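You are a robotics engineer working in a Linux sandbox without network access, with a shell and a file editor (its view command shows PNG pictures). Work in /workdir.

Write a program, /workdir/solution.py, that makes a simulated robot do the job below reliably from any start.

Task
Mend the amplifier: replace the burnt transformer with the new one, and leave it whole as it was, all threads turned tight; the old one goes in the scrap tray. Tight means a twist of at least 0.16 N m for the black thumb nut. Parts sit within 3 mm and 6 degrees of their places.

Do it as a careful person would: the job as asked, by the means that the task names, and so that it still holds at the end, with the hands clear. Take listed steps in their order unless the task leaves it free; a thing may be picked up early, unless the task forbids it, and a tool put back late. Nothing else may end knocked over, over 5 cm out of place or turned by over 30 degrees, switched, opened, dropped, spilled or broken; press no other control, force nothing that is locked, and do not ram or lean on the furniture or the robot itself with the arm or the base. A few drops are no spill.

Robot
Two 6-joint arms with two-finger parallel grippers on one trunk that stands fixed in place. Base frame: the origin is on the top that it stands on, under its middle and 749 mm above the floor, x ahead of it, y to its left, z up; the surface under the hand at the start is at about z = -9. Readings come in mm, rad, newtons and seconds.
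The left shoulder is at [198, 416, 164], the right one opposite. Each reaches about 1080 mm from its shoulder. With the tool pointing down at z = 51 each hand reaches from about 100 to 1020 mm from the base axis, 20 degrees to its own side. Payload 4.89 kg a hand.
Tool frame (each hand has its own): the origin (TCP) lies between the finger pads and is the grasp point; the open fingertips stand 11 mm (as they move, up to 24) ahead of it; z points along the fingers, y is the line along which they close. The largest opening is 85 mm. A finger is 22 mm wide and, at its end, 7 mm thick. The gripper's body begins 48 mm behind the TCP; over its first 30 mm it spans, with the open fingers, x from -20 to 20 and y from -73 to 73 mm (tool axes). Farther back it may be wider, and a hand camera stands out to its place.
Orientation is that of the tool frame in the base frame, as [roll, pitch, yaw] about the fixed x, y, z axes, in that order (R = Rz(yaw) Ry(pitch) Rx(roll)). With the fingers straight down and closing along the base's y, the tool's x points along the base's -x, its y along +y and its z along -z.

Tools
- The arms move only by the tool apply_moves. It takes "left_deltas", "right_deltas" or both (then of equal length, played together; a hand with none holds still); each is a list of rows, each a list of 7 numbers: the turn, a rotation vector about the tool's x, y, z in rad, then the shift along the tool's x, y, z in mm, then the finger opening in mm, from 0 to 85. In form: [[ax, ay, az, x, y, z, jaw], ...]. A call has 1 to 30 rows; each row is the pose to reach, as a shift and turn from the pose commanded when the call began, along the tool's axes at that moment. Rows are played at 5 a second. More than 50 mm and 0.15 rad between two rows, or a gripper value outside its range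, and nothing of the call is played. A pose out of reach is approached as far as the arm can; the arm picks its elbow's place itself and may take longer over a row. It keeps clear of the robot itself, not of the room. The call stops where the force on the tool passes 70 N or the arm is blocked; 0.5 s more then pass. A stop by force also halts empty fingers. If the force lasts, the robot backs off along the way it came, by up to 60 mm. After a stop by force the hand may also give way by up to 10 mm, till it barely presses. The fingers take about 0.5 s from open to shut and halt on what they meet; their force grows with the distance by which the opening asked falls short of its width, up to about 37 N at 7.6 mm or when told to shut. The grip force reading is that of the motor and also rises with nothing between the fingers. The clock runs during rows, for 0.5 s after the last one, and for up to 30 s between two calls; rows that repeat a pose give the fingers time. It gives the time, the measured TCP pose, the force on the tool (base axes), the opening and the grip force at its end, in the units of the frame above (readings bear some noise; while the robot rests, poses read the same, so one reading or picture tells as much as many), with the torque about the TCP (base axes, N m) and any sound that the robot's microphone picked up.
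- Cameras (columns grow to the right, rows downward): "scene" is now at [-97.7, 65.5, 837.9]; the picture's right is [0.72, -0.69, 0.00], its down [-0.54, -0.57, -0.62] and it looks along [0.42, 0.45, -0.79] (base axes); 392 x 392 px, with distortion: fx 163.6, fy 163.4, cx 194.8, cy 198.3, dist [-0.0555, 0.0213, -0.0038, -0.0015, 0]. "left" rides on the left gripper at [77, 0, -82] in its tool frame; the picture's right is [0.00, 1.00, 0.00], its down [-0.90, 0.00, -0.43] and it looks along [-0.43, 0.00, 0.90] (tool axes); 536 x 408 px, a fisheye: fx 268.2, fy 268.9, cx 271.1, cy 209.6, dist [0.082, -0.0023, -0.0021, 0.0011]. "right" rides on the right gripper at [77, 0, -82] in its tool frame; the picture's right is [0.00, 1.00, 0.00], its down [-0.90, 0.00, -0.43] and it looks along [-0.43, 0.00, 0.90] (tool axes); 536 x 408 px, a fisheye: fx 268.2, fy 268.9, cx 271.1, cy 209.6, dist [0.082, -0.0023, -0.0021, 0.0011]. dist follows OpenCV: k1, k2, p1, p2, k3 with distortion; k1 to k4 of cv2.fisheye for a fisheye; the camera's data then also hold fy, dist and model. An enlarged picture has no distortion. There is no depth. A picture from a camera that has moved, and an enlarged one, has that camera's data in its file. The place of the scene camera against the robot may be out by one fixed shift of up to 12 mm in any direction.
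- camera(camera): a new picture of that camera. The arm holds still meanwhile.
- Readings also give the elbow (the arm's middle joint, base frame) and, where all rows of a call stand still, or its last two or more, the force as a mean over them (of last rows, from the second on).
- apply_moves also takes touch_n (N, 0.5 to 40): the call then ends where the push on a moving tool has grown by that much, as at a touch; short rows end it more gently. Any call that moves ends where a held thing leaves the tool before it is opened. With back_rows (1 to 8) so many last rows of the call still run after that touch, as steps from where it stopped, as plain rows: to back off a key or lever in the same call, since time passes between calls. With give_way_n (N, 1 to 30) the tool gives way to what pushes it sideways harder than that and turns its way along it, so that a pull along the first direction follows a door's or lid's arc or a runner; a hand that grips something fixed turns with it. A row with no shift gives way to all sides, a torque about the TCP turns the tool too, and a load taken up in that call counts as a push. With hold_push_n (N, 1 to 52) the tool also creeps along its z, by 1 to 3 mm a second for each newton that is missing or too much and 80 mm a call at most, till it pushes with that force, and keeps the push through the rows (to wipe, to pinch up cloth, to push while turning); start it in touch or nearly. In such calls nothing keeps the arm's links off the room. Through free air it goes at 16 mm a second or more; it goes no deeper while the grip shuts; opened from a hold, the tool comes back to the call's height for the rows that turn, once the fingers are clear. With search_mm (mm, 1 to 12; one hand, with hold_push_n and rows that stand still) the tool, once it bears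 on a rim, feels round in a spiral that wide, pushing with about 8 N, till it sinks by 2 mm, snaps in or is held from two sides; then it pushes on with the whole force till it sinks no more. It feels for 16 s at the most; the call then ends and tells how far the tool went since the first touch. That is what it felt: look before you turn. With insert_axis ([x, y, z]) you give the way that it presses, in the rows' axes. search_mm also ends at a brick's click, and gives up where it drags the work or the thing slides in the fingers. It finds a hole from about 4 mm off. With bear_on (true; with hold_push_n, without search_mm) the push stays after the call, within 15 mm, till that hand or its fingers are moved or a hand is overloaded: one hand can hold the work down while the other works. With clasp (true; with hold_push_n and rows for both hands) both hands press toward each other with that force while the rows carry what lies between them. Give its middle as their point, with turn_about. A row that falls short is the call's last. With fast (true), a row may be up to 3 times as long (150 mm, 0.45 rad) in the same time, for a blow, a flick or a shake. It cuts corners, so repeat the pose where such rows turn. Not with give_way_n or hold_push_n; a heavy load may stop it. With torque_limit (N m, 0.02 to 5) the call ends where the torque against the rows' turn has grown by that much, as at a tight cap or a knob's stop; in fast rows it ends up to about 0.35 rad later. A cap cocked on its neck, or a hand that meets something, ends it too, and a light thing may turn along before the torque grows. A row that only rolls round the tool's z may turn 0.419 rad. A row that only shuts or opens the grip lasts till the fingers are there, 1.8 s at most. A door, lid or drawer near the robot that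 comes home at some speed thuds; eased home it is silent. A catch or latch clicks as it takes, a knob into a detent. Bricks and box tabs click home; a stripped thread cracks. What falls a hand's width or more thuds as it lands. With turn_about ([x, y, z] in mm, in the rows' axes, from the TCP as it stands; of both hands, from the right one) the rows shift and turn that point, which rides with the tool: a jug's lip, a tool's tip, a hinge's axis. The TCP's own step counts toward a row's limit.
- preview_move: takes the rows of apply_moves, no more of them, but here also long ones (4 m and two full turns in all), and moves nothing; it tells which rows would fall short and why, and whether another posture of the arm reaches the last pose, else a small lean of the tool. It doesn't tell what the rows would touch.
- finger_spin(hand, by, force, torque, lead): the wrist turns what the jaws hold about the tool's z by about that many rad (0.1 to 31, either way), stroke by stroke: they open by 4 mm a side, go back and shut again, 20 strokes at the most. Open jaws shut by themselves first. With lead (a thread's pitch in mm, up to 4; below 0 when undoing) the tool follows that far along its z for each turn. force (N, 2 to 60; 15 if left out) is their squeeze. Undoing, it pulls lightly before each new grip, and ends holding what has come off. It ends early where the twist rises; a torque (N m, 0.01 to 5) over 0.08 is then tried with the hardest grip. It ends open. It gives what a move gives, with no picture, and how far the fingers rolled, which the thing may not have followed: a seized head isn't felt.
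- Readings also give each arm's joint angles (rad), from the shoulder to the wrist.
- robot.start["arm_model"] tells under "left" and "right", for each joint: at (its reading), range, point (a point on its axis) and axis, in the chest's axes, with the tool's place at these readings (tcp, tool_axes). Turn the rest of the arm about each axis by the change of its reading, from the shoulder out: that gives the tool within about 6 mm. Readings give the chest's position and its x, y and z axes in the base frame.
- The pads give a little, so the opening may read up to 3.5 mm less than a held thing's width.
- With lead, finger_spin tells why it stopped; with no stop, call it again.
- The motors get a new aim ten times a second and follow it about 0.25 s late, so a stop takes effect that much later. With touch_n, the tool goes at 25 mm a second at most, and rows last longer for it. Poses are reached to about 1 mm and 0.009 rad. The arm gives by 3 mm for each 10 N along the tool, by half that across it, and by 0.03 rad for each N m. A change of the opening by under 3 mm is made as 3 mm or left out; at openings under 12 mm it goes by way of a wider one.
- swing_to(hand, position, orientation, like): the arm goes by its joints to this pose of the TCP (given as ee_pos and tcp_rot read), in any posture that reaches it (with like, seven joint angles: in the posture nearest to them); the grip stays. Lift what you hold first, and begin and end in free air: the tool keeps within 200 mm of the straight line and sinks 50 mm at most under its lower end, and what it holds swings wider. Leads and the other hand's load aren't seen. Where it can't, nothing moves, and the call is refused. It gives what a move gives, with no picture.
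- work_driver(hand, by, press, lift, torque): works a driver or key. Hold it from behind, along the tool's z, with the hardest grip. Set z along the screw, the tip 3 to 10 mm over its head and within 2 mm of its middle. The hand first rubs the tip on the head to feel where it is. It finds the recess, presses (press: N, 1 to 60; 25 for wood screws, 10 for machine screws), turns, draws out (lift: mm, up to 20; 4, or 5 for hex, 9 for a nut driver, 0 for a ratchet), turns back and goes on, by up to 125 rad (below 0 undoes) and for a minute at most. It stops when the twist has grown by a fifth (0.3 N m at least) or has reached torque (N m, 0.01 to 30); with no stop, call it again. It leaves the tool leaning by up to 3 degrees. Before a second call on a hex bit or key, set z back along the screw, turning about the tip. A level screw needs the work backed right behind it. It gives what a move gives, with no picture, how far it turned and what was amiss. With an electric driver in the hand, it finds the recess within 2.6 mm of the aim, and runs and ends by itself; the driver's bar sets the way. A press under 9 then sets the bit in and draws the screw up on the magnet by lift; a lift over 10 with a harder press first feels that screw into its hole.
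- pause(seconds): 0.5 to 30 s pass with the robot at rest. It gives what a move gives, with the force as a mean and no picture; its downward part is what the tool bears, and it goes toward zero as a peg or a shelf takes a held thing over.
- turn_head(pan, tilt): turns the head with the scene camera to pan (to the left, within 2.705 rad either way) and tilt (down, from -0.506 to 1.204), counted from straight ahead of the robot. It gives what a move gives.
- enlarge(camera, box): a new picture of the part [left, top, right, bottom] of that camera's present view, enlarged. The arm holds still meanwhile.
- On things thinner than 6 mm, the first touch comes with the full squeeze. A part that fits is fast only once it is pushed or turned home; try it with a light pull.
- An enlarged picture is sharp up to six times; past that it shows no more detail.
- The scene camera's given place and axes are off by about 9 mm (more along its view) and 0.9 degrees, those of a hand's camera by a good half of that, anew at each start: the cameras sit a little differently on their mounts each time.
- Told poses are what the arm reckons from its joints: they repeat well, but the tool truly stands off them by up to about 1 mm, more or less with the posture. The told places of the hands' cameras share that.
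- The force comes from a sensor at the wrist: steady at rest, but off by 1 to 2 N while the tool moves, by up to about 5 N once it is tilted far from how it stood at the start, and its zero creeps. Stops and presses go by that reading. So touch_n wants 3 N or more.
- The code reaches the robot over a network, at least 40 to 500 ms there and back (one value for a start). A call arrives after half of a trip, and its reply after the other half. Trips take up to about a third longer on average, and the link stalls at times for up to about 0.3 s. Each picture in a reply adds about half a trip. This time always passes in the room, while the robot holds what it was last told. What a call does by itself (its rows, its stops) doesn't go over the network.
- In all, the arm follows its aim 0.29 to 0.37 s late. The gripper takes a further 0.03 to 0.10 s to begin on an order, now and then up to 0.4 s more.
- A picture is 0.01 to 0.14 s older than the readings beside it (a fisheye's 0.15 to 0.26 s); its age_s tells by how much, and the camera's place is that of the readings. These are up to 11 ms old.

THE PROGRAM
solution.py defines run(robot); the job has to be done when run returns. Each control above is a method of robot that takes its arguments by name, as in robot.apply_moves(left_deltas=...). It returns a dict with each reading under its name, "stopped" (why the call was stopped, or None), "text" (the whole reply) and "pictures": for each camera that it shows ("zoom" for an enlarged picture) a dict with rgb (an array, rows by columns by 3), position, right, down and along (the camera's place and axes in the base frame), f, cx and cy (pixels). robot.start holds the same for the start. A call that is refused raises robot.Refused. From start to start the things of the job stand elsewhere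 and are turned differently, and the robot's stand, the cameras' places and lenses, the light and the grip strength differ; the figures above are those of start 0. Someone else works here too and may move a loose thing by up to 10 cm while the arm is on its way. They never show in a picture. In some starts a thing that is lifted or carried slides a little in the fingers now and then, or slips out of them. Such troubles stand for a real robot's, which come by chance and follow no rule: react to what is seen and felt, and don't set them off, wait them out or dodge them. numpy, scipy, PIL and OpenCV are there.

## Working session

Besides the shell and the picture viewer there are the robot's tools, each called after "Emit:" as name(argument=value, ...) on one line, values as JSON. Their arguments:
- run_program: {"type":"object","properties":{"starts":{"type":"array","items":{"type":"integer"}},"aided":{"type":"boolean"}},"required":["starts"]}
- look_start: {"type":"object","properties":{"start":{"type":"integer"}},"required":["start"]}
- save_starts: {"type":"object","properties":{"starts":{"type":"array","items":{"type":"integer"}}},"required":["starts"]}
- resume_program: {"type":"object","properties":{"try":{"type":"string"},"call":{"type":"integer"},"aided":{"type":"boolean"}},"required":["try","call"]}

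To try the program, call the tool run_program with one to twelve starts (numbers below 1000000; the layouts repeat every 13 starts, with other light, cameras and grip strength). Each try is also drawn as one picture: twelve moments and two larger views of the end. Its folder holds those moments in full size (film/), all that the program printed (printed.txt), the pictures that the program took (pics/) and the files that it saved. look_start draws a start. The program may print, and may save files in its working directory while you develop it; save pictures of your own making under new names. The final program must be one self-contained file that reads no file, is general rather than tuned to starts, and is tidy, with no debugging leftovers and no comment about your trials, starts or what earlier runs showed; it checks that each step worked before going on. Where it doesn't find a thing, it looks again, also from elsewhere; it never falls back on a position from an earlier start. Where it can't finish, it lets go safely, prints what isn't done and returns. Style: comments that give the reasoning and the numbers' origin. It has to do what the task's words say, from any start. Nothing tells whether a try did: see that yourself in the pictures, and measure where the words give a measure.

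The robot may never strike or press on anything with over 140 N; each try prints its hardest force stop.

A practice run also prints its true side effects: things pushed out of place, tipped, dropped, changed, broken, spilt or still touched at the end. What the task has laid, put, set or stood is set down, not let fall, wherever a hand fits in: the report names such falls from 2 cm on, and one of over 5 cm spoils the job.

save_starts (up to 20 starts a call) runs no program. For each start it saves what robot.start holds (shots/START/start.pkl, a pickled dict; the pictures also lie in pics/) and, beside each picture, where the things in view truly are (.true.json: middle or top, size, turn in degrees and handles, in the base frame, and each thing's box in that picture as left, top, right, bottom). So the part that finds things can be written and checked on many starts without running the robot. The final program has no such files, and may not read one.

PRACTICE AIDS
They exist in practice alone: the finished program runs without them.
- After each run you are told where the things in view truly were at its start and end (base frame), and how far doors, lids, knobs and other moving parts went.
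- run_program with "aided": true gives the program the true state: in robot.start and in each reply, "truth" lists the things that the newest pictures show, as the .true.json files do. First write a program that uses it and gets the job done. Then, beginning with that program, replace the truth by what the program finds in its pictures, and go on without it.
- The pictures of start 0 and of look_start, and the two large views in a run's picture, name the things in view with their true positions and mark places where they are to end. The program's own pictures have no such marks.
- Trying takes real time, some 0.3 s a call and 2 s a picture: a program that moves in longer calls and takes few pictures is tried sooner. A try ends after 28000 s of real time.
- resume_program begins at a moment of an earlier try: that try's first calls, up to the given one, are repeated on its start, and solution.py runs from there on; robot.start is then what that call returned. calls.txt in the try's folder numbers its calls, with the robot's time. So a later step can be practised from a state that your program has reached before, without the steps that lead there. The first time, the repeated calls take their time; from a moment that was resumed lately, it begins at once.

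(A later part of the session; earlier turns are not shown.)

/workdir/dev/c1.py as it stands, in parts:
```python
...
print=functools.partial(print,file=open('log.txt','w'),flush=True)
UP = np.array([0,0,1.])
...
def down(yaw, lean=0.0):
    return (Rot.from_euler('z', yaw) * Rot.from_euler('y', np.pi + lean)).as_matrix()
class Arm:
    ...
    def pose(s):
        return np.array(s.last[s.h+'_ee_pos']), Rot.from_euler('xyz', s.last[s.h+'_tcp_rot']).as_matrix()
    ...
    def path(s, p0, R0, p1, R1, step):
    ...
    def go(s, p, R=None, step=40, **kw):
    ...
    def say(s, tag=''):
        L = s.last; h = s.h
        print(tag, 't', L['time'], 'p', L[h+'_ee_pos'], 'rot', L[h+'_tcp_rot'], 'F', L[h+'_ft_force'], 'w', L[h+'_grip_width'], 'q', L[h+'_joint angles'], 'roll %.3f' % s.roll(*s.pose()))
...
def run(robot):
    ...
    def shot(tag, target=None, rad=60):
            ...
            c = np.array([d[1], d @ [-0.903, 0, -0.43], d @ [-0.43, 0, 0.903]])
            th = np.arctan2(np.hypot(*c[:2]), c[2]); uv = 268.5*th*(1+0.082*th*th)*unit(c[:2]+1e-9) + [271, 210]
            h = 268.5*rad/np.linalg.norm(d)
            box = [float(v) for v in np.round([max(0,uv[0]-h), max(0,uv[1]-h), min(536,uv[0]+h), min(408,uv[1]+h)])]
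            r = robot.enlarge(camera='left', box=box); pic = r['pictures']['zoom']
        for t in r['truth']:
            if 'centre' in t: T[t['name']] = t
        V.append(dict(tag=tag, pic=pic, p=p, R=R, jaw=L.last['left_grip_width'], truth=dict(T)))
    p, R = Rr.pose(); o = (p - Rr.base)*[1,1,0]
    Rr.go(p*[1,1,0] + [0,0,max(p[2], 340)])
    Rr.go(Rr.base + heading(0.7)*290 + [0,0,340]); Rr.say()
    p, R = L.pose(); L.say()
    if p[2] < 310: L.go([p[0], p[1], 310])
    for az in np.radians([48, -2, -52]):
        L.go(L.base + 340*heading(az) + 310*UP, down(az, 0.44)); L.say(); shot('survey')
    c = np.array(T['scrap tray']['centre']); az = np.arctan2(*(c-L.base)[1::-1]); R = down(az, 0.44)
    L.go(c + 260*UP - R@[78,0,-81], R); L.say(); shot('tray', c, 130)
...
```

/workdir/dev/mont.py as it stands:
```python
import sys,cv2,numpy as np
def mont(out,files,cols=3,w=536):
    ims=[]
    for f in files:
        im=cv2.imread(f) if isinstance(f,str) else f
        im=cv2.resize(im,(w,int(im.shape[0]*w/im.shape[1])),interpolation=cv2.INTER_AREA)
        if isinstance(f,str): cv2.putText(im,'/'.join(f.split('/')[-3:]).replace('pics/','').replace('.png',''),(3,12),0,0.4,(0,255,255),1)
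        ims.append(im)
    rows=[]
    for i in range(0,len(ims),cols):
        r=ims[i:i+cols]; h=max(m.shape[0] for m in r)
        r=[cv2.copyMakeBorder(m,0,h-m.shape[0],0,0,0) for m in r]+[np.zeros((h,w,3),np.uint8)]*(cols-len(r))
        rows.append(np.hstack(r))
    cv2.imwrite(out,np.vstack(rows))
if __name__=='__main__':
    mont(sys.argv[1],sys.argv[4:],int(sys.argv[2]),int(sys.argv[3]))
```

```bash
cd /workdir; grep -h '!' runs/012*/log.txt | grep -v 'as much as was asked' | cut -c1-220; grep -c 'reach' runs/012*/log.txt | tr '\n' ' '
cat > dev/v0.py <<'E'
import numpy as np, cv2, pickle, glob
from scipy.spatial.transform import Rotation as Rot
from scipy.optimize import least_squares
np.set_printoptions(precision=2, suppress=True, linewidth=200)
class View:
    def __init__(s, d, mount):
        s.pic=p=d['pic']; s.tp=d['p']; s.tR=d['R']; s.mount=mount; s.rgb=p['rgb']
        s.img=cv2.GaussianBlur(np.log(p['rgb'].astype(np.float32)+20),(0,0),0.8)
    def frame(s):
        p=s.pic; A=np.column_stack([p['right'],p['down'],p['along']])
        return p['position']+s.tR@s.mount[:3], Rot.from_rotvec(s.tR@s.mount[3:6]).as_matrix()@A
    def project(s,P):
        o,A=s.frame(); c=(P-o)@A; p=s.pic
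        return c[...,:2]/c[...,2:]*p['f']*(1+s.mount[6])+[p['cx'],p['cy']]
    def sample(s,uv):
        return cv2.remap(s.img,uv.astype(np.float32),None,cv2.INTER_LINEAR,borderMode=cv2.BORDER_REPLICATE)
A=np.linspace(0,2*np.pi,72,endpoint=False)
CIR=np.c_[np.cos(A),np.sin(A),0*A]; TAN=np.c_[-np.sin(A),np.cos(A),0*A]
def match(v,P,T,w):
    uv=v.project(P); t=v.project(P+0.1*T)-uv; n=np.c_[t[:,1],-t[:,0]]; n/=np.linalg.norm(n,axis=1)[:,None]
    k=np.arange(-w-1,w+1.01,0.5); c=v.sample(uv[:,None]+k[None,:,None]*n[:,None])
    g=np.linalg.norm(c[:,2:]-c[:,:-2],axis=2); k=k[1:-1]
    i=np.argmax((g*np.exp(-(k/w)**2))[:,1:-1],1)+1; r=np.arange(len(P))
    a,b,c=g[r,i-1],g[r,i],g[r,i+1]
    off=k[i]+0.5*np.clip(0.5*(a-c)/np.minimum(a-2*b+c,-1e-6),-1,1)
    return uv+off[:,None]*n,n,b
def load(run):
    D=pickle.load(open(run+'/views.pkl','rb')); m=np.zeros(7)
    return D,m,[View(d,m) for d in D if d['tag']=='stack'][:-1]
def calib(run,usef=True,show=False):
    D,m,V=load(run); T=D[5]['truth']; n=np.array(T['black thumb nut']['centre']); s=T['amplifier chassis']['size'][0]/231
    zt=np.mean([d['p'][2] for d in D if d['tag']=='touch'])-24; n[2]=zt
    # coarse: per view 2D search
    obs=[]
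    for v in V:
        P=np.r_[n+12.2*s*CIR,n+3.6*s*CIR[::2]];Tn=np.r_[TAN,TAN[::2]]
        uv=v.project(P); t=v.project(P+0.1*Tn)-uv; nn=np.c_[t[:,1],-t[:,0]]; nn/=np.linalg.norm(nn,axis=1)[:,None]
        g=cv2.GaussianBlur(v.img.mean(2),(0,0),1.2); gx=cv2.Sobel(g,-1,1,0)/8; gy=cv2.Sobel(g,-1,0,1)/8; mag=np.hypot(gx,gy)+0.02; gx/=mag; gy/=mag
        W=70; S=0
        for (u,w),(a,b) in zip(np.round(uv).astype(int),nn): S=S+abs(gx[w-W:w+W+1,u-W:u+W+1]*a+gy[w-W:w+W+1,u-W:u+W+1]*b)
        j,i=np.unravel_index(S.argmax(),S.shape); obs.append(v.project(n)+[i-W,j-W])
    x=np.r_[np.zeros(7),n[:2],12.2*s,3.6*s]
    pri=lambda x: np.r_[x[:3]/5,x[3:6]/0.01,x[6]/(0.01 if usef else 1e-6)]
    def r0(x):
        m[:]=x[:7]; return np.r_[np.concatenate([v.project(np.r_[x[7:9],zt])-o for v,o in zip(V,obs)]),pri(x)]
    x=least_squares(r0,x,x_scale='jac').x; r0(x)
    pts=lambda x: np.r_[x[7:9],zt]+np.r_[x[9]*CIR,x[10]*CIR[::2]]
    for w in (5,3,3):
        M=[match(v,pts(x),np.r_[TAN,TAN[::2]],w) for v in V]
        def r1(x):
            m[:]=x[:7]; return np.r_[np.concatenate([((v.project(pts(x))-q)*nn).sum(1)*(b>0.02) for v,(q,nn,b) in zip(V,M)]),pri(x)]
        x=least_squares(r1,x,loss='soft_l1',f_scale=0.5,x_scale='jac').x; res=r1(x)
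    sh=[]
    for v,(q,nn,b) in zip(V,M):
        e=((v.project(pts(x))-q)*nn).sum(1); d=np.linalg.lstsq(nn,e,rcond=None)[0]; sh.append(np.linalg.norm(d)*np.linalg.norm(v.frame()[0]-n)/v.pic['f'])
    print(run[-8:],'t',x[:3],'r',np.degrees(x[3:6]),'f %.4f'%x[6],'dxy',x[7:9]-n[:2],'R/s',x[9:]/s,'res',np.array(sh))
    return D,m,V,np.r_[x[7:9],zt],s
if __name__=='__main__':
    for run in sorted(glob.glob('runs/01[12]_*')): calib(run)
E
python3 dev/v0.py
```

```text
runs/012_start10/log.txt:0 runs/012_start11/log.txt:0 runs/012_start12/log.txt:0 runs/012_start13/log.txt:0 runs/012_start14/log.txt:0 runs/012_start3/log.txt:0 runs/012_start4/log.txt:0 runs/012_start5/log.txt:0 runs/012_start6/log.txt:0 runs/012_start8/log.txt:0 runs/012_start9/log.txt:0 1_start2 t [  1.6    3.85 -10.69] r [ 0.22 -0.22 -0.41] f -0.0066 dxy [-0.2  -0.44] R/s [12.38  3.45] res [0.06 0.1  0.12 0.09 0.21 0.12 0.06 0.09]
1_start7 t [-2.61  1.17 -2.41] r [-0.27  0.17  0.46] f -0.0033 dxy [0.05 0.56] R/s [12.49  3.42] res [0.   0.07 0.13 0.11 0.11 0.03 0.08 0.1 ]
_start10 t [-2.35  4.04 -3.07] r [-0.07 -0.11 -0.46] f 0.0019 dxy [ 0.12 -1.31] R/s [12.49  3.38] res [0.1  0.04 0.18 0.16 0.18 0.02 0.31 0.14]
_start11 t [-7.14  1.34 -0.25] r [-0.13  0.2   0.01] f -0.0120 dxy [ 0.27 -0.22] R/s [12.38  3.43] res [0.03 0.07 0.08 0.27 0.1  0.19 0.19 0.23]
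_start12 t [ 1.42 -0.51 -1.33] r [ 0.4   0.77 -0.04] f -0.0179 dxy [0.3  0.41] R/s [12.56  3.34] res [0.23 0.1  0.18 0.31 0.17 0.12 0.24 0.16]
_start13 t [-4.75  1.51  5.64] r [ 0.41 -0.09 -0.03] f -0.0116 dxy [-0.54 -0.98] R/s [12.48  3.36] res [0.08 0.09 0.14 0.16 0.17 0.14 0.21 0.13]
_start14 t [-4.29  2.08  2.36] r [ 0.08 -0.01 -0.05] f 0.0050 dxy [ 0.29 -0.3 ] R/s [12.43  3.35] res [0.03 0.02 0.08 0.25 0.08 0.06 0.09 0.11]
2_start3 t [ 0.21  4.71 -2.44] r [-0.96  0.85  0.19] f -0.0302 dxy [-0.77  0.13] R/s [12.45  3.26] res [0.29 0.08 0.15 0.19 0.11 0.13 0.31 0.08]
2_start4 t [ 6.34  3.57 -3.34] r [ 0.27 -0.15 -0.11] f -0.0267 dxy [-0.59  0.63] R/s [12.54  3.35] res [0.14 0.12 0.24 0.36 0.04 0.01 0.04 0.11]
2_start5 t [-0.41  3.65 14.47] r [ 0.17  0.58 -0.87] f -0.0113 dxy [-0.14  0.22] R/s [12.44  3.33] res [0.07 0.04 0.16 0.19 0.05 0.03 0.1  0.08]
2_start6 t [ 0.7  -1.08 -6.8 ] r [-0.37 -0.39 -0.44] f -0.0098 dxy [ 0.21 -0.4 ] R/s [12.46  3.43] res [0.17 0.1  0.12 0.16 0.19 0.14 0.08 0.11]
2_start8 t [-3.74  2.38  5.7 ] r [-0.22  0.4   0.26] f -0.0223 dxy [-0.26  0.8 ] R/s [12.49  3.32] res [0.08 0.08 0.04 0.21 0.08 0.06 0.1  0.09]
2_start9 t [ 2.18 -3.02  4.07] r [-0.47 -0.05 -0.03] f 0.0100 dxy [ 0.03 -0.04] R/s [12.46  3.35] res [0.   0.12 0.08 0.14 0.03 0.26 0.19 0.17]
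```

```bash
cd /workdir; cat > dev/v1.py <<'E'
from v0 import *
import v0
def project(s,P):
    o,A=s.frame(); p=s.pic; d=P-o
    ax=s.tR@np.array([-0.43,0,0.903]); ax/=np.linalg.norm(ax)
    z=d@ax; lat=d-z[...,None]*ax; l=np.linalg.norm(lat,axis=-1); th=np.arctan2(l,z)*(1+s.mount[6])
    d=np.cos(th)[...,None]*ax+(np.sin(th)/l)[...,None]*lat
    c=d@A
    return c[...,:2]/c[...,2:]*p['f']+[p['cx'],p['cy']]
for run in sorted(glob.glob('runs/01[12]_*')): calib(run,False)
View.project=project
print()
for run in sorted(glob.glob('runs/01[12]_*')): calib(run)
E
python3 dev/v1.py
```

```text
1_start2 t [  2.14   3.96 -11.62] r [ 0.26 -0.25 -0.4 ] f -0.0000 dxy [-0.19 -0.44] R/s [12.38  3.46] res [0.06 0.07 0.09 0.07 0.21 0.11 0.07 0.09]
1_start7 t [-2.34  1.17 -2.84] r [-0.27  0.15  0.46] f -0.0000 dxy [0.05 0.56] R/s [12.49  3.42] res [0.02 0.08 0.12 0.11 0.12 0.04 0.09 0.1 ]
_start10 t [-2.49  4.02 -2.82] r [-0.08 -0.11 -0.46] f 0.0000 dxy [ 0.12 -1.31] R/s [12.49  3.38] res [0.1  0.04 0.19 0.15 0.18 0.04 0.3  0.14]
_start11 t [-6.24  1.42 -1.77] r [-0.09  0.13  0.01] f -0.0000 dxy [ 0.29 -0.2 ] R/s [12.37  3.42] res [0.03 0.09 0.08 0.28 0.1  0.16 0.18 0.24]
_start12 t [ 2.97 -0.56 -3.71] r [ 0.38  0.62 -0.05] f -0.0000 dxy [0.32 0.41] R/s [12.54  3.34] res [0.32 0.1  0.19 0.3  0.12 0.12 0.26 0.16]
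_start13 t [-3.88  1.63  4.19] r [ 0.46 -0.16 -0.02] f -0.0000 dxy [-0.53 -0.98] R/s [12.47  3.37] res [0.04 0.09 0.12 0.16 0.21 0.16 0.2  0.13]
_start14 t [-4.64  2.08  3.01] r [ 0.08  0.   -0.05] f 0.0000 dxy [ 0.28 -0.29] R/s [12.43  3.35] res [0.06 0.01 0.09 0.23 0.09 0.09 0.08 0.11]
2_start3 t [ 2.7   4.86 -6.46] r [-0.88  0.62  0.2 ] f -0.0000 dxy [-0.75  0.16] R/s [12.45  3.26] res [0.46 0.08 0.21 0.16 0.12 0.08 0.35 0.08]
2_start4 t [ 8.5   3.64 -6.94] r [ 0.3  -0.3  -0.09] f -0.0000 dxy [-0.52  0.58] R/s [12.5   3.33] res [0.16 0.17 0.31 0.31 0.05 0.09 0.08 0.15]
2_start5 t [ 0.49  3.67 13.17] r [ 0.19  0.47 -0.87] f -0.0000 dxy [-0.13  0.21] R/s [12.43  3.33] res [0.15 0.08 0.15 0.2  0.04 0.02 0.09 0.09]
2_start6 t [ 1.46 -0.99 -8.14] r [-0.33 -0.43 -0.44] f -0.0000 dxy [ 0.23 -0.4 ] R/s [12.45  3.44] res [0.19 0.1  0.07 0.17 0.19 0.13 0.09 0.13]
2_start8 t [-2.04  2.58  2.93] r [-0.13  0.26  0.26] f -0.0000 dxy [-0.24  0.81] R/s [12.46  3.32] res [0.25 0.14 0.05 0.22 0.06 0.02 0.14 0.11]
2_start9 t [ 1.51 -3.04  5.29] r [-0.5  -0.01 -0.01] f 0.0000 dxy [ 0.   -0.05] R/s [12.47  3.36] res [0.03 0.12 0.12 0.14 0.04 0.29 0.19 0.17]

1_start2 t [  1.86   3.91 -11.21] r [ 0.25 -0.23 -0.41] f -0.0029 dxy [-0.2  -0.43] R/s [12.38  3.45] res [0.05 0.07 0.1  0.08 0.22 0.11 0.07 0.1 ]
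1_start7 t [-2.69  1.18 -2.25] r [-0.27  0.17  0.46] f -0.0041 dxy [0.04 0.56] R/s [12.49  3.42] res [0.01 0.07 0.14 0.11 0.12 0.03 0.08 0.1 ]
_start10 t [-2.39  4.02 -3.  ] r [-0.08 -0.11 -0.46] f 0.0012 dxy [ 0.12 -1.31] R/s [12.49  3.38] res [0.1  0.04 0.18 0.17 0.18 0.03 0.3  0.14]
_start11 t [-6.67  1.39 -0.98] r [-0.1   0.15  0.01] f -0.0055 dxy [ 0.28 -0.21] R/s [12.38  3.42] res [0.01 0.07 0.09 0.28 0.1  0.18 0.19 0.24]
_start12 t [ 0.67 -0.51 -0.23] r [ 0.4   0.82 -0.06] f -0.0243 dxy [0.3  0.42] R/s [12.57  3.34] res [0.19 0.09 0.19 0.3  0.17 0.12 0.24 0.16]
_start13 t [-4.18  1.58  4.68] r [ 0.44 -0.13 -0.03] f -0.0035 dxy [-0.53 -0.99] R/s [12.47  3.37] res [0.03 0.1  0.12 0.15 0.21 0.15 0.21 0.12]
_start14 t [-4.34  2.08  2.42] r [ 0.08 -0.01 -0.06] f 0.0041 dxy [ 0.28 -0.29] R/s [12.43  3.36] res [0.04 0.01 0.08 0.24 0.07 0.07 0.09 0.11]
2_start3 t [-0.19  4.7  -1.96] r [-0.93  0.86  0.19] f -0.0311 dxy [-0.77  0.15] R/s [12.46  3.25] res [0.29 0.08 0.16 0.18 0.13 0.15 0.25 0.08]
2_start4 t [ 5.78  3.56 -2.56] r [ 0.25 -0.1  -0.1 ] f -0.0304 dxy [-0.6   0.63] R/s [12.55  3.34] res [0.15 0.11 0.25 0.37 0.04 0.01 0.06 0.11]
2_start5 t [-0.62  3.63 14.72] r [ 0.17  0.6  -0.88] f -0.0124 dxy [-0.15  0.21] R/s [12.44  3.34] res [0.06 0.04 0.15 0.19 0.06 0.04 0.1  0.07]
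2_start6 t [ 0.43 -1.09 -6.35] r [-0.37 -0.38 -0.44] f -0.0119 dxy [ 0.21 -0.4 ] R/s [12.46  3.43] res [0.17 0.1  0.12 0.17 0.19 0.13 0.08 0.11]
2_start8 t [-4.3   2.4   6.42] r [-0.2   0.45  0.24] f -0.0258 dxy [-0.26  0.79] R/s [12.49  3.31] res [0.07 0.08 0.06 0.2  0.07 0.07 0.09 0.09]
2_start9 t [ 2.03 -3.07  4.41] r [-0.5  -0.05 -0.02] f 0.0064 dxy [ 0.02 -0.05] R/s [12.46  3.36] res [0.02 0.13 0.09 0.15 0.04 0.27 0.18 0.16]
```

```bash
cd /workdir; cat > dev/v2.py <<'E'
from v0 import *
# radial/vertical edge profile of the stack, and apparent nut radius per view
acc=0
rs=np.arange(2,32,0.1); zs=np.arange(-56,3,0.1)
for run in ['runs/011_start2','runs/012_start14','runs/012_start4','runs/012_start9','runs/012_start11','runs/012_start3','runs/012_start8','runs/012_start12']:
    D,m,V,n,s=calib(run,False)
    R=[]
    for v in V:
        q,nn,b=match(v,n+12.45*s*CIR,TAN,3)
        x=least_squares(lambda x:((v.project(n+np.r_[x[:2],0]+x[2]*s*CIR)-q)*nn).sum(1),[0,0,12.4],loss='soft_l1',f_scale=.3).x; R.append(x[2])
    print('   R per view',np.array(R))
    if run[-2:] in ('t3','t8','12'): continue
    for v in V:
        o=v.frame()[0]; az=np.arctan2(*(o-n)[1::-1])
        g=v.img.mean(2); gx=cv2.Sobel(g,-1,1,0)/8; gy=cv2.Sobel(g,-1,0,1)/8
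        for a in az+np.linspace(-2.2,2.2,25):
            e=np.array([np.cos(a),np.sin(a),0]); t=np.array([-np.sin(a),np.cos(a),0])
            P=n+s*(rs[None,:,None]*e+zs[:,None,None]*np.array([0,0,1.]))
            uv=v.project(P); tt=v.project(P+0.1*t)-uv; tt/=np.linalg.norm(tt,axis=2)[...,None]; uv=uv.astype(np.float32)
            G=abs(cv2.remap(gx,uv,None,1)*tt[...,1]-cv2.remap(gy,uv,None,1)*tt[...,0]); acc=acc+G/(G+0.03)
from scipy.ndimage import maximum_filter
acc/=acc.max()
for j,i in sorted(zip(*np.nonzero((acc==maximum_filter(acc,9))&(acc>0.33))),reverse=True): print('r %.1f z %.1f %.2f'%(rs[i],zs[j],acc[j,i]),end=' | ')
cv2.imwrite('/tmp/a.png',cv2.resize((acc[::-1]*255).astype(np.uint8),None,fx=1.5,fy=1.5))
E
python3 dev/v2.py
```

```text
1_start2 t [  2.14   3.96 -11.62] r [ 0.26 -0.25 -0.4 ] f -0.0000 dxy [-0.19 -0.44] R/s [12.38  3.46] res [0.06 0.07 0.09 0.07 0.21 0.11 0.07 0.09]
   R per view [12.43 12.58 12.05 12.07 12.46 12.42 12.46 12.39]
_start14 t [-4.64  2.08  3.01] r [ 0.08  0.   -0.05] f 0.0000 dxy [ 0.28 -0.29] R/s [12.43  3.35] res [0.06 0.01 0.09 0.23 0.09 0.09 0.08 0.11]
   R per view [12.42 12.43 12.46 12.47 12.47 12.43 12.41 12.4 ]
2_start4 t [ 8.5   3.64 -6.94] r [ 0.3  -0.3  -0.09] f -0.0000 dxy [-0.52  0.58] R/s [12.5   3.33] res [0.16 0.17 0.31 0.31 0.05 0.09 0.08 0.15]
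   R per view [12.49 12.49 12.11 12.52 12.57 12.55 12.5  12.54]
2_start9 t [ 1.51 -3.04  5.29] r [-0.5  -0.01 -0.01] f 0.0000 dxy [ 0.   -0.05] R/s [12.47  3.36] res [0.03 0.12 0.12 0.14 0.04 0.29 0.19 0.17]
   R per view [12.48 12.6  12.36 12.19 12.58 12.46 12.57 12.54]
_start11 t [-6.24  1.42 -1.77] r [-0.09  0.13  0.01] f -0.0000 dxy [ 0.29 -0.2 ] R/s [12.37  3.42] res [0.03 0.09 0.08 0.28 0.1  0.16 0.18 0.24]
   R per view [12.25 12.54 12.15 12.23 12.51 12.44 12.11 12.5 ]
2_start3 t [ 2.7   4.86 -6.46] r [-0.88  0.62  0.2 ] f -0.0000 dxy [-0.75  0.16] R/s [12.45  3.26] res [0.46 0.08 0.21 0.16 0.12 0.08 0.35 0.08]
   R per view [12.42 12.49 12.43 12.44 12.48 12.34 12.49 12.48]
2_start8 t [-2.04  2.58  2.93] r [-0.13  0.26  0.26] f -0.0000 dxy [-0.24  0.81] R/s [12.46  3.32] res [0.25 0.14 0.05 0.22 0.06 0.02 0.14 0.11]
   R per view [12.47 12.58 12.22 12.52 12.54 12.43 12.2  12.53]
_start12 t [ 2.97 -0.56 -3.71] r [ 0.38  0.62 -0.05] f -0.0000 dxy [0.32 0.41] R/s [12.54  3.34] res [0.32 0.1  0.19 0.3  0.12 0.12 0.26 0.16]
   R per view [12.5  12.53 12.55 12.53 12.58 12.54 12.55 12.62]
r 19.2 z 1.8 0.44 | r 25.4 z 0.5 0.43 | r 3.4 z 0.3 0.96 | r 19.6 z 0.2 0.43 | r 12.5 z -0.2 0.88 | r 21.8 z -0.3 0.34 | r 17.5 z -0.6 0.36 | r 25.6 z -2.0 0.45 | r 16.4 z -2.3 0.36 | r 15.2 z -2.9 0.38 | r 25.3 z -3.2 0.44 | r 25.4 z -4.1 0.44 | r 25.5 z -5.6 0.45 | r 12.8 z -7.9 0.82 | r 26.1 z -8.8 0.43 | r 26.2 z -9.8 0.43 | r 2.0 z -10.7 0.36 | r 26.5 z -11.7 0.42 | r 26.7 z -13.8 0.43 | r 3.2 z -14.0 0.42 | r 21.1 z -14.2 1.00 | r 3.1 z -14.6 0.42 | r 26.6 z -15.1 0.43 | r 26.8 z -16.0 0.43 | r 2.0 z -16.9 0.46 | r 3.5 z -17.7 0.43 | r 3.2 z -18.3 0.43 | r 2.1 z -18.5 0.47 | r 2.0 z -20.4 0.45 | r 7.9 z -21.0 0.39 | r 7.8 z -21.6 0.39 | r 24.0 z -21.7 0.47 | r 2.0 z -21.9 0.44 | r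 9.1 z -22.1 0.39 | r 2.0 z -24.2 0.46 | r 13.4 z -24.5 0.45 | r 6.4 z -24.7 0.37 | r 12.8 z -25.4 0.45 | r 27.8 z -25.7 0.91 | r 17.3 z -26.4 0.45 | r 13.7 z -26.8 0.47 | r 16.8 z -27.6 0.45 | r 2.1 z -27.6 0.45 | r 8.5 z -27.7 0.35 | r 11.2 z -27.8 0.38 | r 17.8 z -27.9 0.44 | r 13.8 z -28.2 0.46 | r 16.1 z -29.0 0.46 | r 3.7 z -29.5 0.48 | r 3.4 z -30.8 0.48 | r 11.0 z -31.1 0.39 | r 2.4 z -31.1 0.48 | r 19.5 z -31.5 0.33 | r 26.1 z -31.6 0.39 | r 10.5 z -31.6 0.39 | r 3.4 z -32.0 0.47 | r 2.5 z -32.0 0.48 | r 13.8 z -32.1 0.53 | r 14.1 z -34.4 0.52 | r 25.1 z -34.9 0.41 | r 2.1 z -35.5 0.47 | r 22.6 z -36.3 0.42 | r 22.2 z -36.8 0.42 | r 24.4 z -37.4 0.39 | r 29.1 z -39.1 0.63 | r 20.7 z -39.9 0.34 | r 9.7 z -40.1 0.38 | r 23.3 z -40.2 0.43 | r 14.3 z -40.6 0.46 | r 28.7 z -41.0 0.64 | r 22.7 z -41.2 0.43 | r 2.0 z -41.5 0.41 | r 19.8 z -41.6 0.33 | r 23.5 z -42.0 0.44 | r 3.5 z -42.6 0.40 | r 28.4 z -42.8 0.63 | r 26.0 z -43.4 0.35 | r 11.3 z -43.8 0.39 | r 18.3 z -44.0 0.33 | r 23.4 z -44.1 0.43 | r 28.1 z -44.5 0.63 | r 23.5 z -44.9 0.43 | r 2.0 z -45.0 0.41 | r 10.1 z -45.3 0.38 | r 9.1 z -45.3 0.38 | r 23.5 z -45.5 0.43 | r 3.6 z -47.0 0.39 | r 23.6 z -47.3 0.43 | r 8.9 z -48.0 0.37 | r 10.0 z -48.9 0.36 | r 2.6 z -49.0 0.39 | r 7.0 z -49.5 0.35 | r 8.7 z -49.6 0.37 | r 2.2 z -49.6 0.39 | r 3.7 z -50.1 0.42 | r 23.9 z -50.3 0.41 | r 6.9 z -50.4 0.35 | r 8.2 z -50.7 0.37 | r 6.0 z -50.9 0.35 | r 14.6 z -51.0 0.38 | r 3.6 z -51.1 0.42 | r 8.6 z -51.7 0.36 | r 3.6 z -52.0 0.42 | r 14.8 z -52.1 0.38 | r 8.3 z -52.9 0.37 | r 3.5 z -53.9 0.42 | r 2.6 z -53.9 0.42 | r 30.9 z -55.3 0.44 | r 2.6 z -55.5 0.42 | r 24.5 z -56.0 0.52 | r 3.7 z -56.0 0.42 | r 2.1 z -56.0 0.42 | 
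```

View /tmp/a.png

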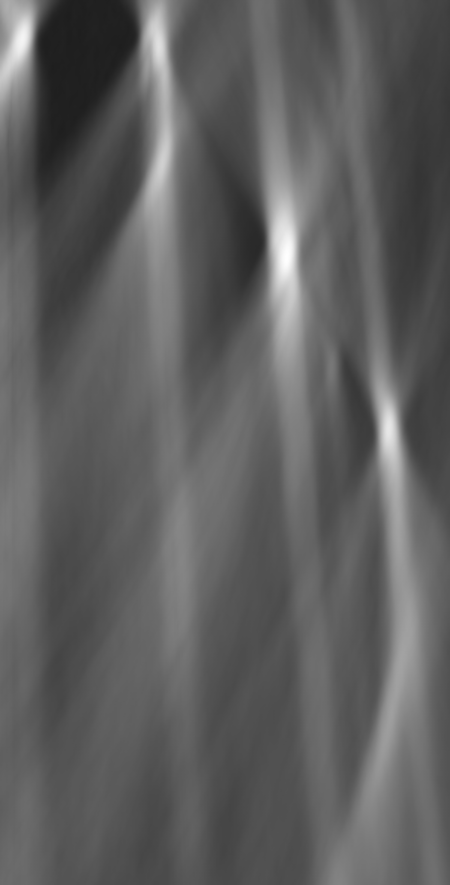

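```bash
cd /workdir; sed -n 64,72p runs/009_start7/calls.txt; python3 - <<'E'
s=open('dev/c1.py').read()
i=s.index("    p, R = Rr.pose(); o =")
s=s[:i]+'''
    def view(tag, c, yaw, lean, dist, rad):
        R = down(np.radians(yaw), lean); c = np.array(c, float)
        p = c - R@np.array([-0.43,0,0.903])*dist - R@[78,0,-81]
        L.go(p*[1,1,0]+max(p[2],150)*UP, R); L.go(p, R, step=15); L.say(); shot(tag, c, rad); L.go(p*[1,1,0]+max(p[2],150)*UP, R)
    st = [516, 492, 25]
    view('stud', st, 0, 0.44, 200, 55)
    view('stud', st, -17, -0.3, 200, 55)
    view('stud', st, 73, -0.2, 200, 55)
    view('stud', st, 140, -0.2, 200, 55)
    view('nut', [470,329.3,5], 60, -0.85, 260, 25)
    view('disc', [330,370,3], 120, -0.85, 260, 32)
    view('disc', [330,370,3], 0, 0.44, 200, 32)
    view('disc', [330,370,3], 100, 0, 200, 32)
    view('disc', [330,370,3], -100, 0, 200, 32)
    n=[383,280,12]
    view('new', n, 0, 0.44, 200, 50)
    view('new', n, -100, -0.2, 200, 50)
    view('new', n, 134, -0.2, 200, 50)
    view('new', n, 60, -0.8, 250, 50)
    pickle.dump(V, open('views.pkl', 'wb'))
'''
open('solution.py','w').write(s)
E
```

```text
64 196.6 s apply_moves
65 198.0 s apply_moves
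66 201.2 s apply_moves
67 203.4 s apply_moves
68 203.5 s enlarge
69 205.4 s apply_moves
70 205.6 s enlarge
71 208.1 s apply_moves
72 208.2 s enlarge
```

Emit:
resume_program(try="009_start7", call=67, aided=true)

```text
start 7: the program ran to its end; ended at 290 s after 54 calls; force stops 0; side effects: none; picture: runs/013_start7/film.png
truly, at the start (base frame, mm): amplifier chassis middle [484.0, 511.0, 25.0], turned 163.0 degrees; new transformer middle [383.0, 280.0, 12.0], turned -46.0 degrees; clamp disc middle [536.0, 486.0, 42.0], turned 163.0 degrees; black thumb nut middle [536.0, 486.0, 55.0], turned 24.0 degrees; burnt transformer middle [525.0, 489.0, 23.0], turned 163.0 degrees; scrap tray top [246.0, 80.0, 2.0], turned 24.0 degrees; scrap tray middle [246.0, 80.0, 10.0], turned -156.0 degrees; amplifier leaflet middle [641.0, 166.0, 123.0], turned -137.0 degrees
truly, at the end (base frame, mm): amplifier chassis middle [484.0, 511.0, 25.0], turned 163.0 degrees; new transformer middle [383.0, 280.0, 12.0], turned -46.0 degrees; clamp disc middle [330.0, 369.0, 2.0], turned -180.0 degrees; black thumb nut middle [470.0, 329.0, 5.0], turned -57.0 degrees; burnt transformer middle [241.0, 91.0, 16.0], turned 114.0 degrees; scrap tray top [246.0, 80.0, 2.0], turned 24.0 degrees; scrap tray middle [246.0, 80.0, 10.0], turned -156.0 degrees; amplifier leaflet middle [641.0, 166.0, 123.0], turned -137.0 degrees
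```

```bash
cd /workdir; grep '!' runs/013_start7/log.txt | cut -c1-200 | sort | uniq -c; cat > dev/v3.py <<'E'
from v0 import *
from mont import mont
_,m,_,n,s=calib('runs/011_start7',False)
D=pickle.load(open('runs/013_start7/views.pkl','rb')); V=[View(d,m) for d in D]
if __name__=='__main__':
    g=lambda im:(255*(im[:,:,::-1]/255.)**0.6).astype(np.uint8)
    mont('/tmp/a.png',[g(V[i].rgb) for i in (0,1,2,4,5,12)],3,536)
E
python3 dev/v3.py
```

```text
     41   ! stops so far: 1
1_start7 t [-2.34  1.17 -2.84] r [-0.27  0.15  0.46] f -0.0000 dxy [0.05 0.56] R/s [12.49  3.42] res [0.02 0.08 0.12 0.11 0.12 0.04 0.09 0.1 ]
```

View /tmp/a.png

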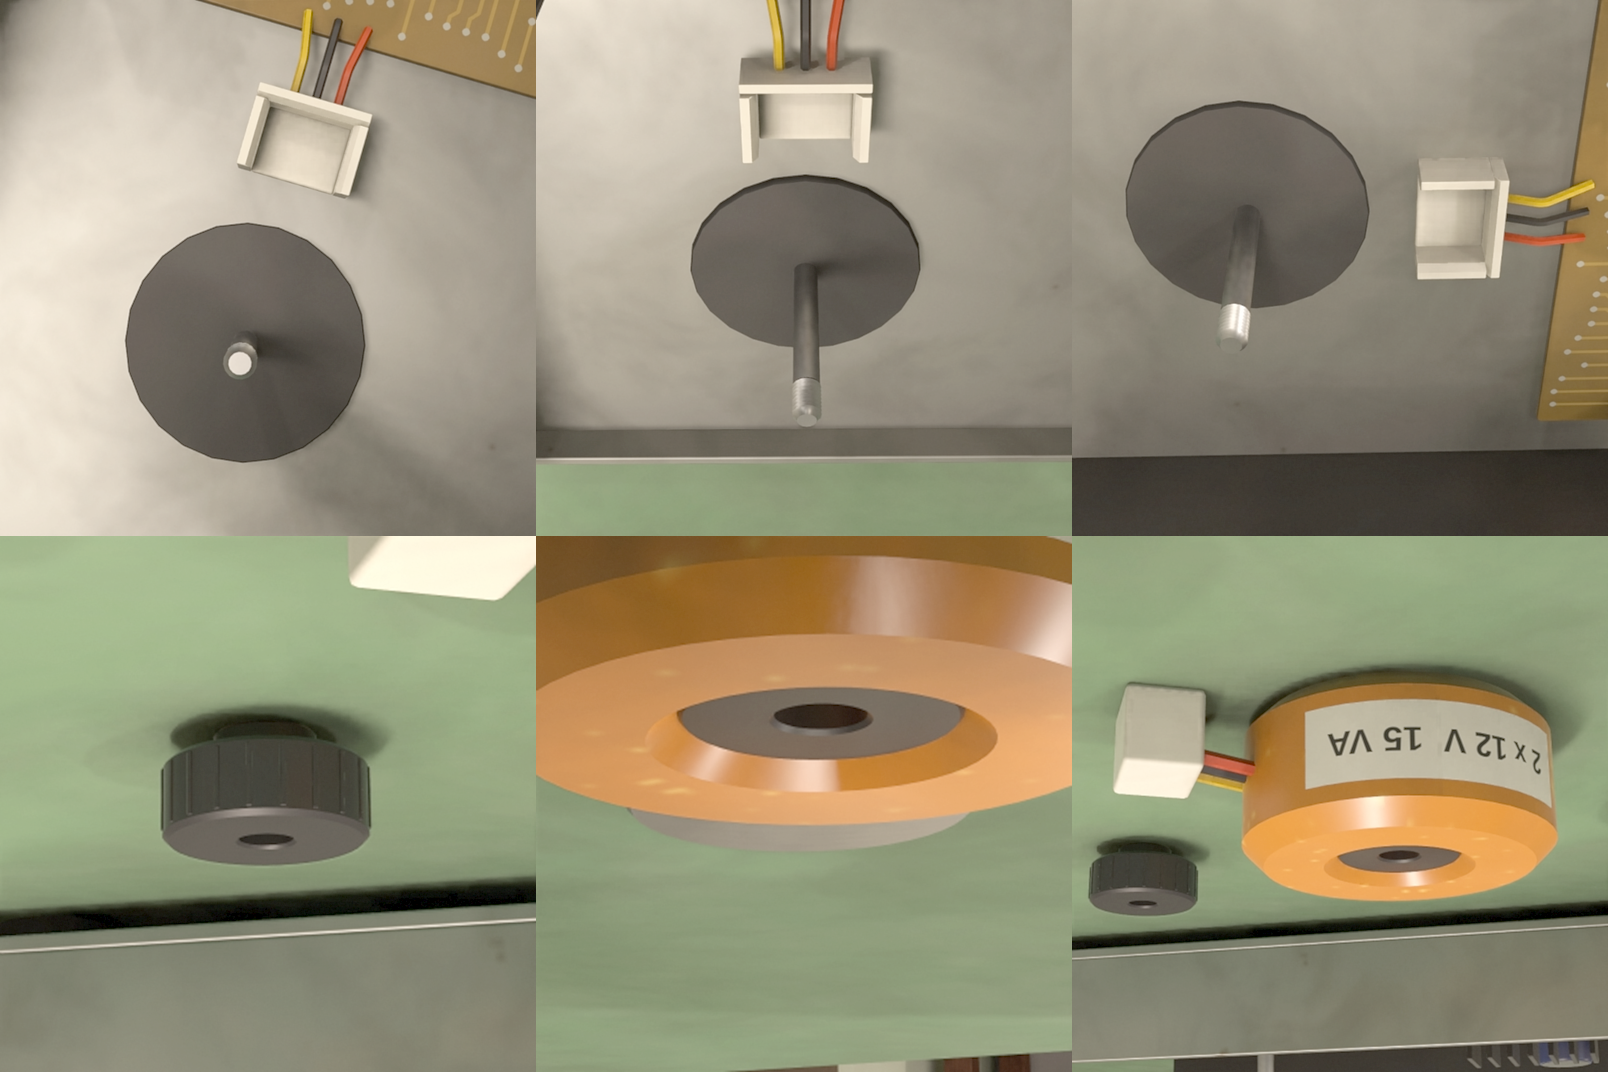

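```bash
cd /workdir; cat > dev/v4.py <<'E'
from v3 import *
s=1.078
def tri(obs):
    r=least_squares(lambda P:np.concatenate([V[i].project(P)-uv for i,uv in obs.items()]),[450,450,20.]); return r.x,np.abs(r.fun).max()
def ring(views,c,r,w=(8,4,2,2),sel=None,fixc=False):
    x=np.r_[c,r].astype(float); x0=x.copy()
    for ww in w:
        M=[]
        for i in views:
            v=V[i]; q,nn,b=match(v,x[:3]+x[3]*CIR,TAN,ww); o=v.frame()[0]-x[:3]
            k=b>0.01
            if sel=='near': k&=(CIR@o>x[3])
            M.append((v,q,nn,k))
        x=least_squares(lambda x:np.r_[np.concatenate([((v.project(x[:3]+x[3]*CIR)-q)*nn).sum(1)*k for v,q,nn,k in M]),(x-x0)[:2]*100*fixc],x,loss='cauchy',f_scale=.5).x
    return x
pad=ring([0,1,2,3],[536,486.5,8],26); print('pad',pad,pad[3]/s)
tip,e=tri({0:(239.5,363),1:(271,419),2:(161.5,345)}); print('tip',tip,e); x=ring([0,1,2,3],tip,2.1,(3,2,2)); print(x)
pts={'bwY':{0:(260,82.5),1:(203.5,84.5),2:(436.5,180)},'bwR':{0:(373,114),1:(338,84.5),2:(428,277)},'biY':{1:(203.5,93.5),2:(423,180)},'biR':{1:(338,93.5),2:(416,277)},'sfY':{0:(237,165),1:(206.5,162),2:(348,181)},'sfR':{0:(348,196),1:(332,162),2:(346,277.5)},'siY':{1:(215,162),2:(348,189.5)},'sbY':{1:(205,95),2:(419,181)},'botY':{1:(206,58),2:(432,158)}}
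P={k:tri(o) for k,o in pts.items()}
mid=(P['bwY'][0]+P['bwR'][0])/2-pad[:3]; yaw=np.arctan2(mid[1],mid[0]); print('yaw',np.degrees(yaw)); R=Rot.from_euler('z',yaw).as_matrix()
for k,(p,e) in P.items(): print(k,(p-pad[:3])@R/s,'%.1f'%e)
print('tip',(tip-pad[:3])/s)
nv=[9,10,11]; hub=ring(nv,[374.8,288.5,24.5],12); print('hub',hub)
z0=-2.2
for r,z,sel in ((4,24.5,None),(11.2,24.5,None),(13.7,27,None),(24.5,27,None),(28,23.5,None),(28,3.5,'near')):
    x=ring(nv+[12]*(sel=='near'),[*hub[:2],z0+z*s],r*s,(5,3,2),sel,True); print('toroid',r,z,'->',x[3]/s,(x[2]-z0)/s)
d=ring([6,7,8],[330,369.3,6.5],22.6); print('disc',d,d[3]/s,(d[2]-z0)/s)
for r,z,sel in ((3.9,8.4,None),(20.4,8.6,None),(21,8,'near'),(21,3,'near'),(21,0,'near')):
    x=ring([6,7,8],[*d[:2],z0+z*s],r*s,(4,3,2),sel,True); print('disc',r,z,'->',x[3]/s,(x[2]-z0)/s)
g=lambda im:(255*(im[:,:,::-1]/255.)**0.6).astype(np.uint8)
mont('/tmp/a.png',[g(V[i].rgb) for i in (6,7,8,9,10,11)],3,536)
E
python3 dev/v4.py
```

```text
1_start7 t [-2.34  1.17 -2.84] r [-0.27  0.15  0.46] f -0.0000 dxy [0.05 0.56] R/s [12.49  3.42] res [0.02 0.08 0.12 0.11 0.12 0.04 0.09 0.1 ]
pad [536.15 486.49   8.11  27.82] 25.80250275279185
tip [535.8  486.53  53.61] 1.6432899280351307
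[536.   486.42  53.73   2.08]
yaw 163.1356292961288
bwY [53.47 12.14  7.72] 0.4
bwR [ 53.68 -12.14   8.05] 0.9
biY [51.06 12.17  7.24] 1.1
biR [ 51.34 -12.26   7.54] 0.1
sfY [35.81 12.16  7.42] 1.7
sfR [ 36.06 -11.94   7.78] 1.0
siY [36.05 10.65  7.95] 1.0
sbY [50.42 11.86  6.88] 1.7
botY [53.86 12.14 -0.91] 0.2
tip [-0.32  0.04 42.21]
hub [375.31 288.93  25.22  11.7 ]
toroid 4 24.5 -> 3.8114809017218128 25.58556762496192
toroid 11.2 24.5 -> 10.883569786389659 25.447301912905107
toroid 13.7 27 -> 13.444967061922114 27.05332248202257
toroid 24.5 27 -> 24.128762352809595 27.08064168860682
toroid 28 23.5 -> 28.009859336625276 23.19003171518438
toroid 28 3.5 -> 27.77838851808217 3.736760618174725
disc [330.51 369.72   7.82  22.01] 20.418321460734923 9.293690116788664
disc 3.9 8.4 -> 3.712393808162929 8.624050121518318
disc 20.4 8.6 -> 20.41393246180124 9.30319461496775
disc 21 8 -> 21.255393212581335 8.775516294273581
disc 21 3 -> 21.17153638831175 4.353943341093442
disc 21 0 -> 20.945827367966814 1.2459552700476872
```

View /tmp/a.png

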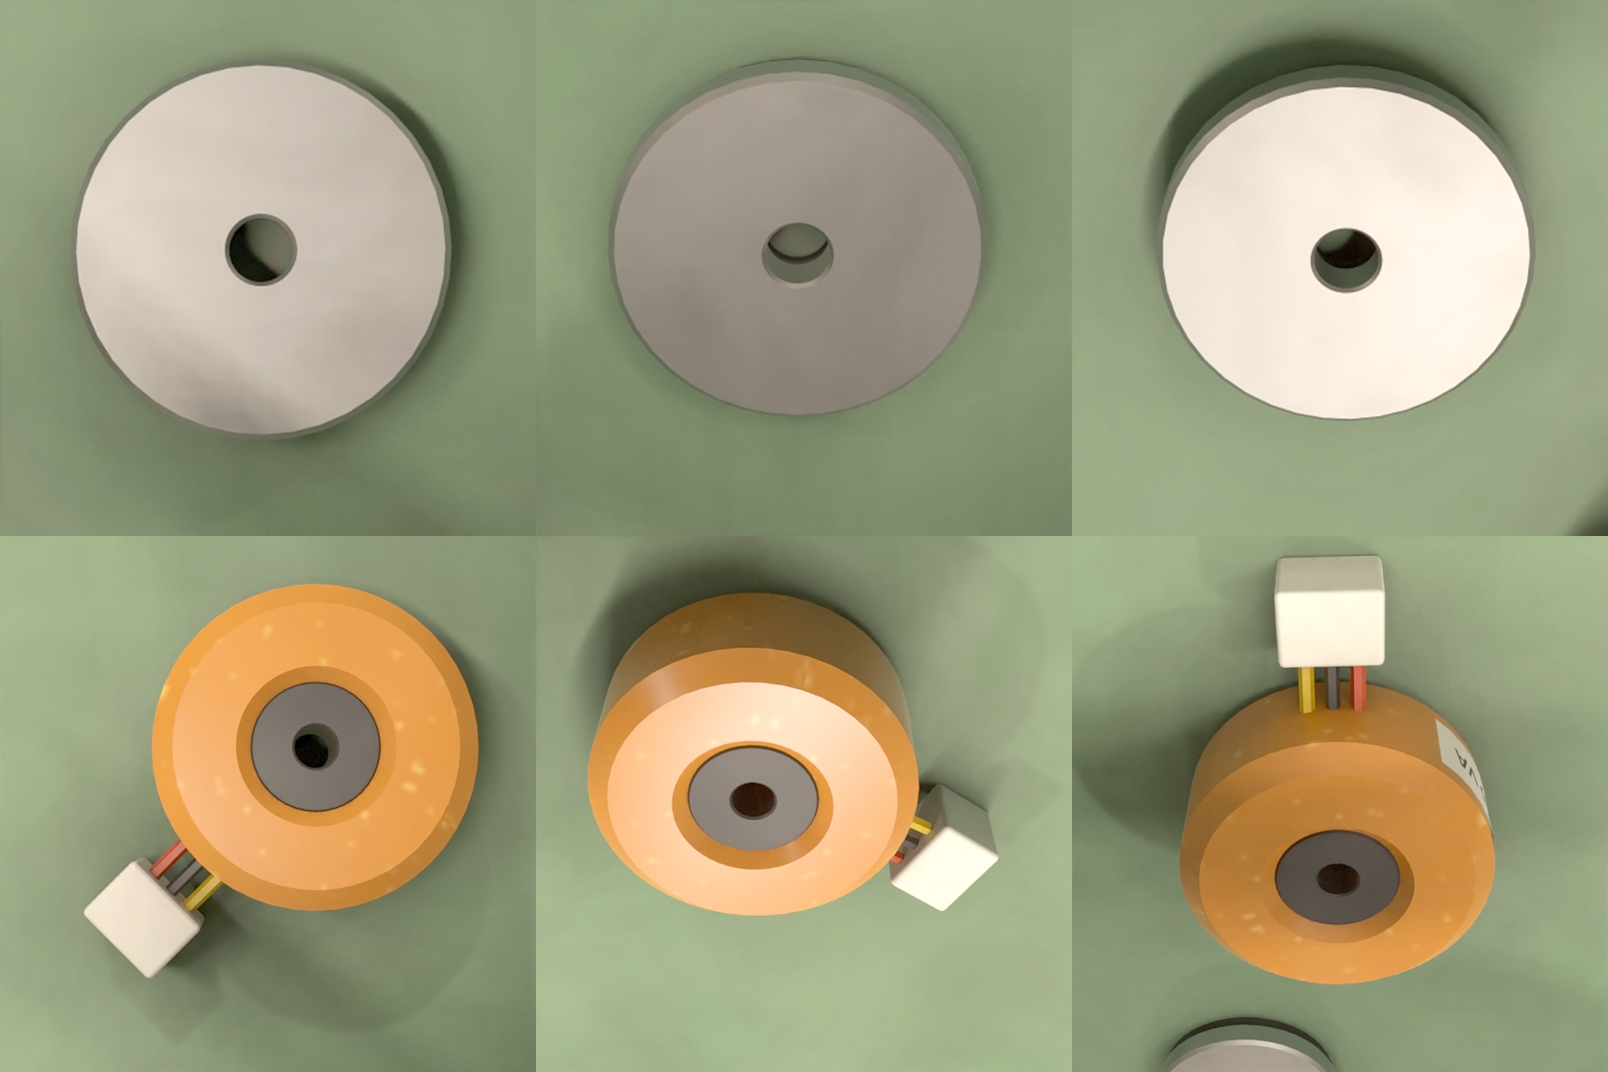

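```bash
cd /workdir; cat > /tmp/c.py <<'E'
import sys; sys.path.insert(0,'dev')
import numpy as np,cv2,pickle,glob
from mont import mont
ims=[];pl=[]
for run in sorted(glob.glob('runs/01[12]_*')):
    D=pickle.load(open(run+'/views.pkl','rb'))
    im=D[1]['pic']['rgb']; ims.append(im[:,:,::-1].copy())
    c=np.full((300,394,3),255,np.uint8)
    for k in np.arange(-1,2.1,.5): cv2.line(c,(int((k+1)*130),0),(int((k+1)*130),300),(200,200,200) if k else (0,0,0))
    for k in np.arange(-.5,1.6,.5): cv2.line(c,(0,int(230-k*130)),(394,int(230-k*130)),(200,200,200) if k else (0,0,0))
    for d in D[1:5]:
        f=cv2.GaussianBlur(d['pic']['rgb'].astype(np.float32),(0,0),1.2)[::2,::2].reshape(-1,3); l=np.log(f+8)
        a=l[:,0]-l[:,1]; b=l[:,1]-l[:,2]
        c[np.clip(230-b*130,0,299).astype(int),np.clip((a+1)*130,0,393).astype(int)]=f[:,::-1]
    ims.append(c)
mont('/tmp/a.png',ims[:24],6,310)
E
python3 /tmp/c.py
```

```text
(no output)
```

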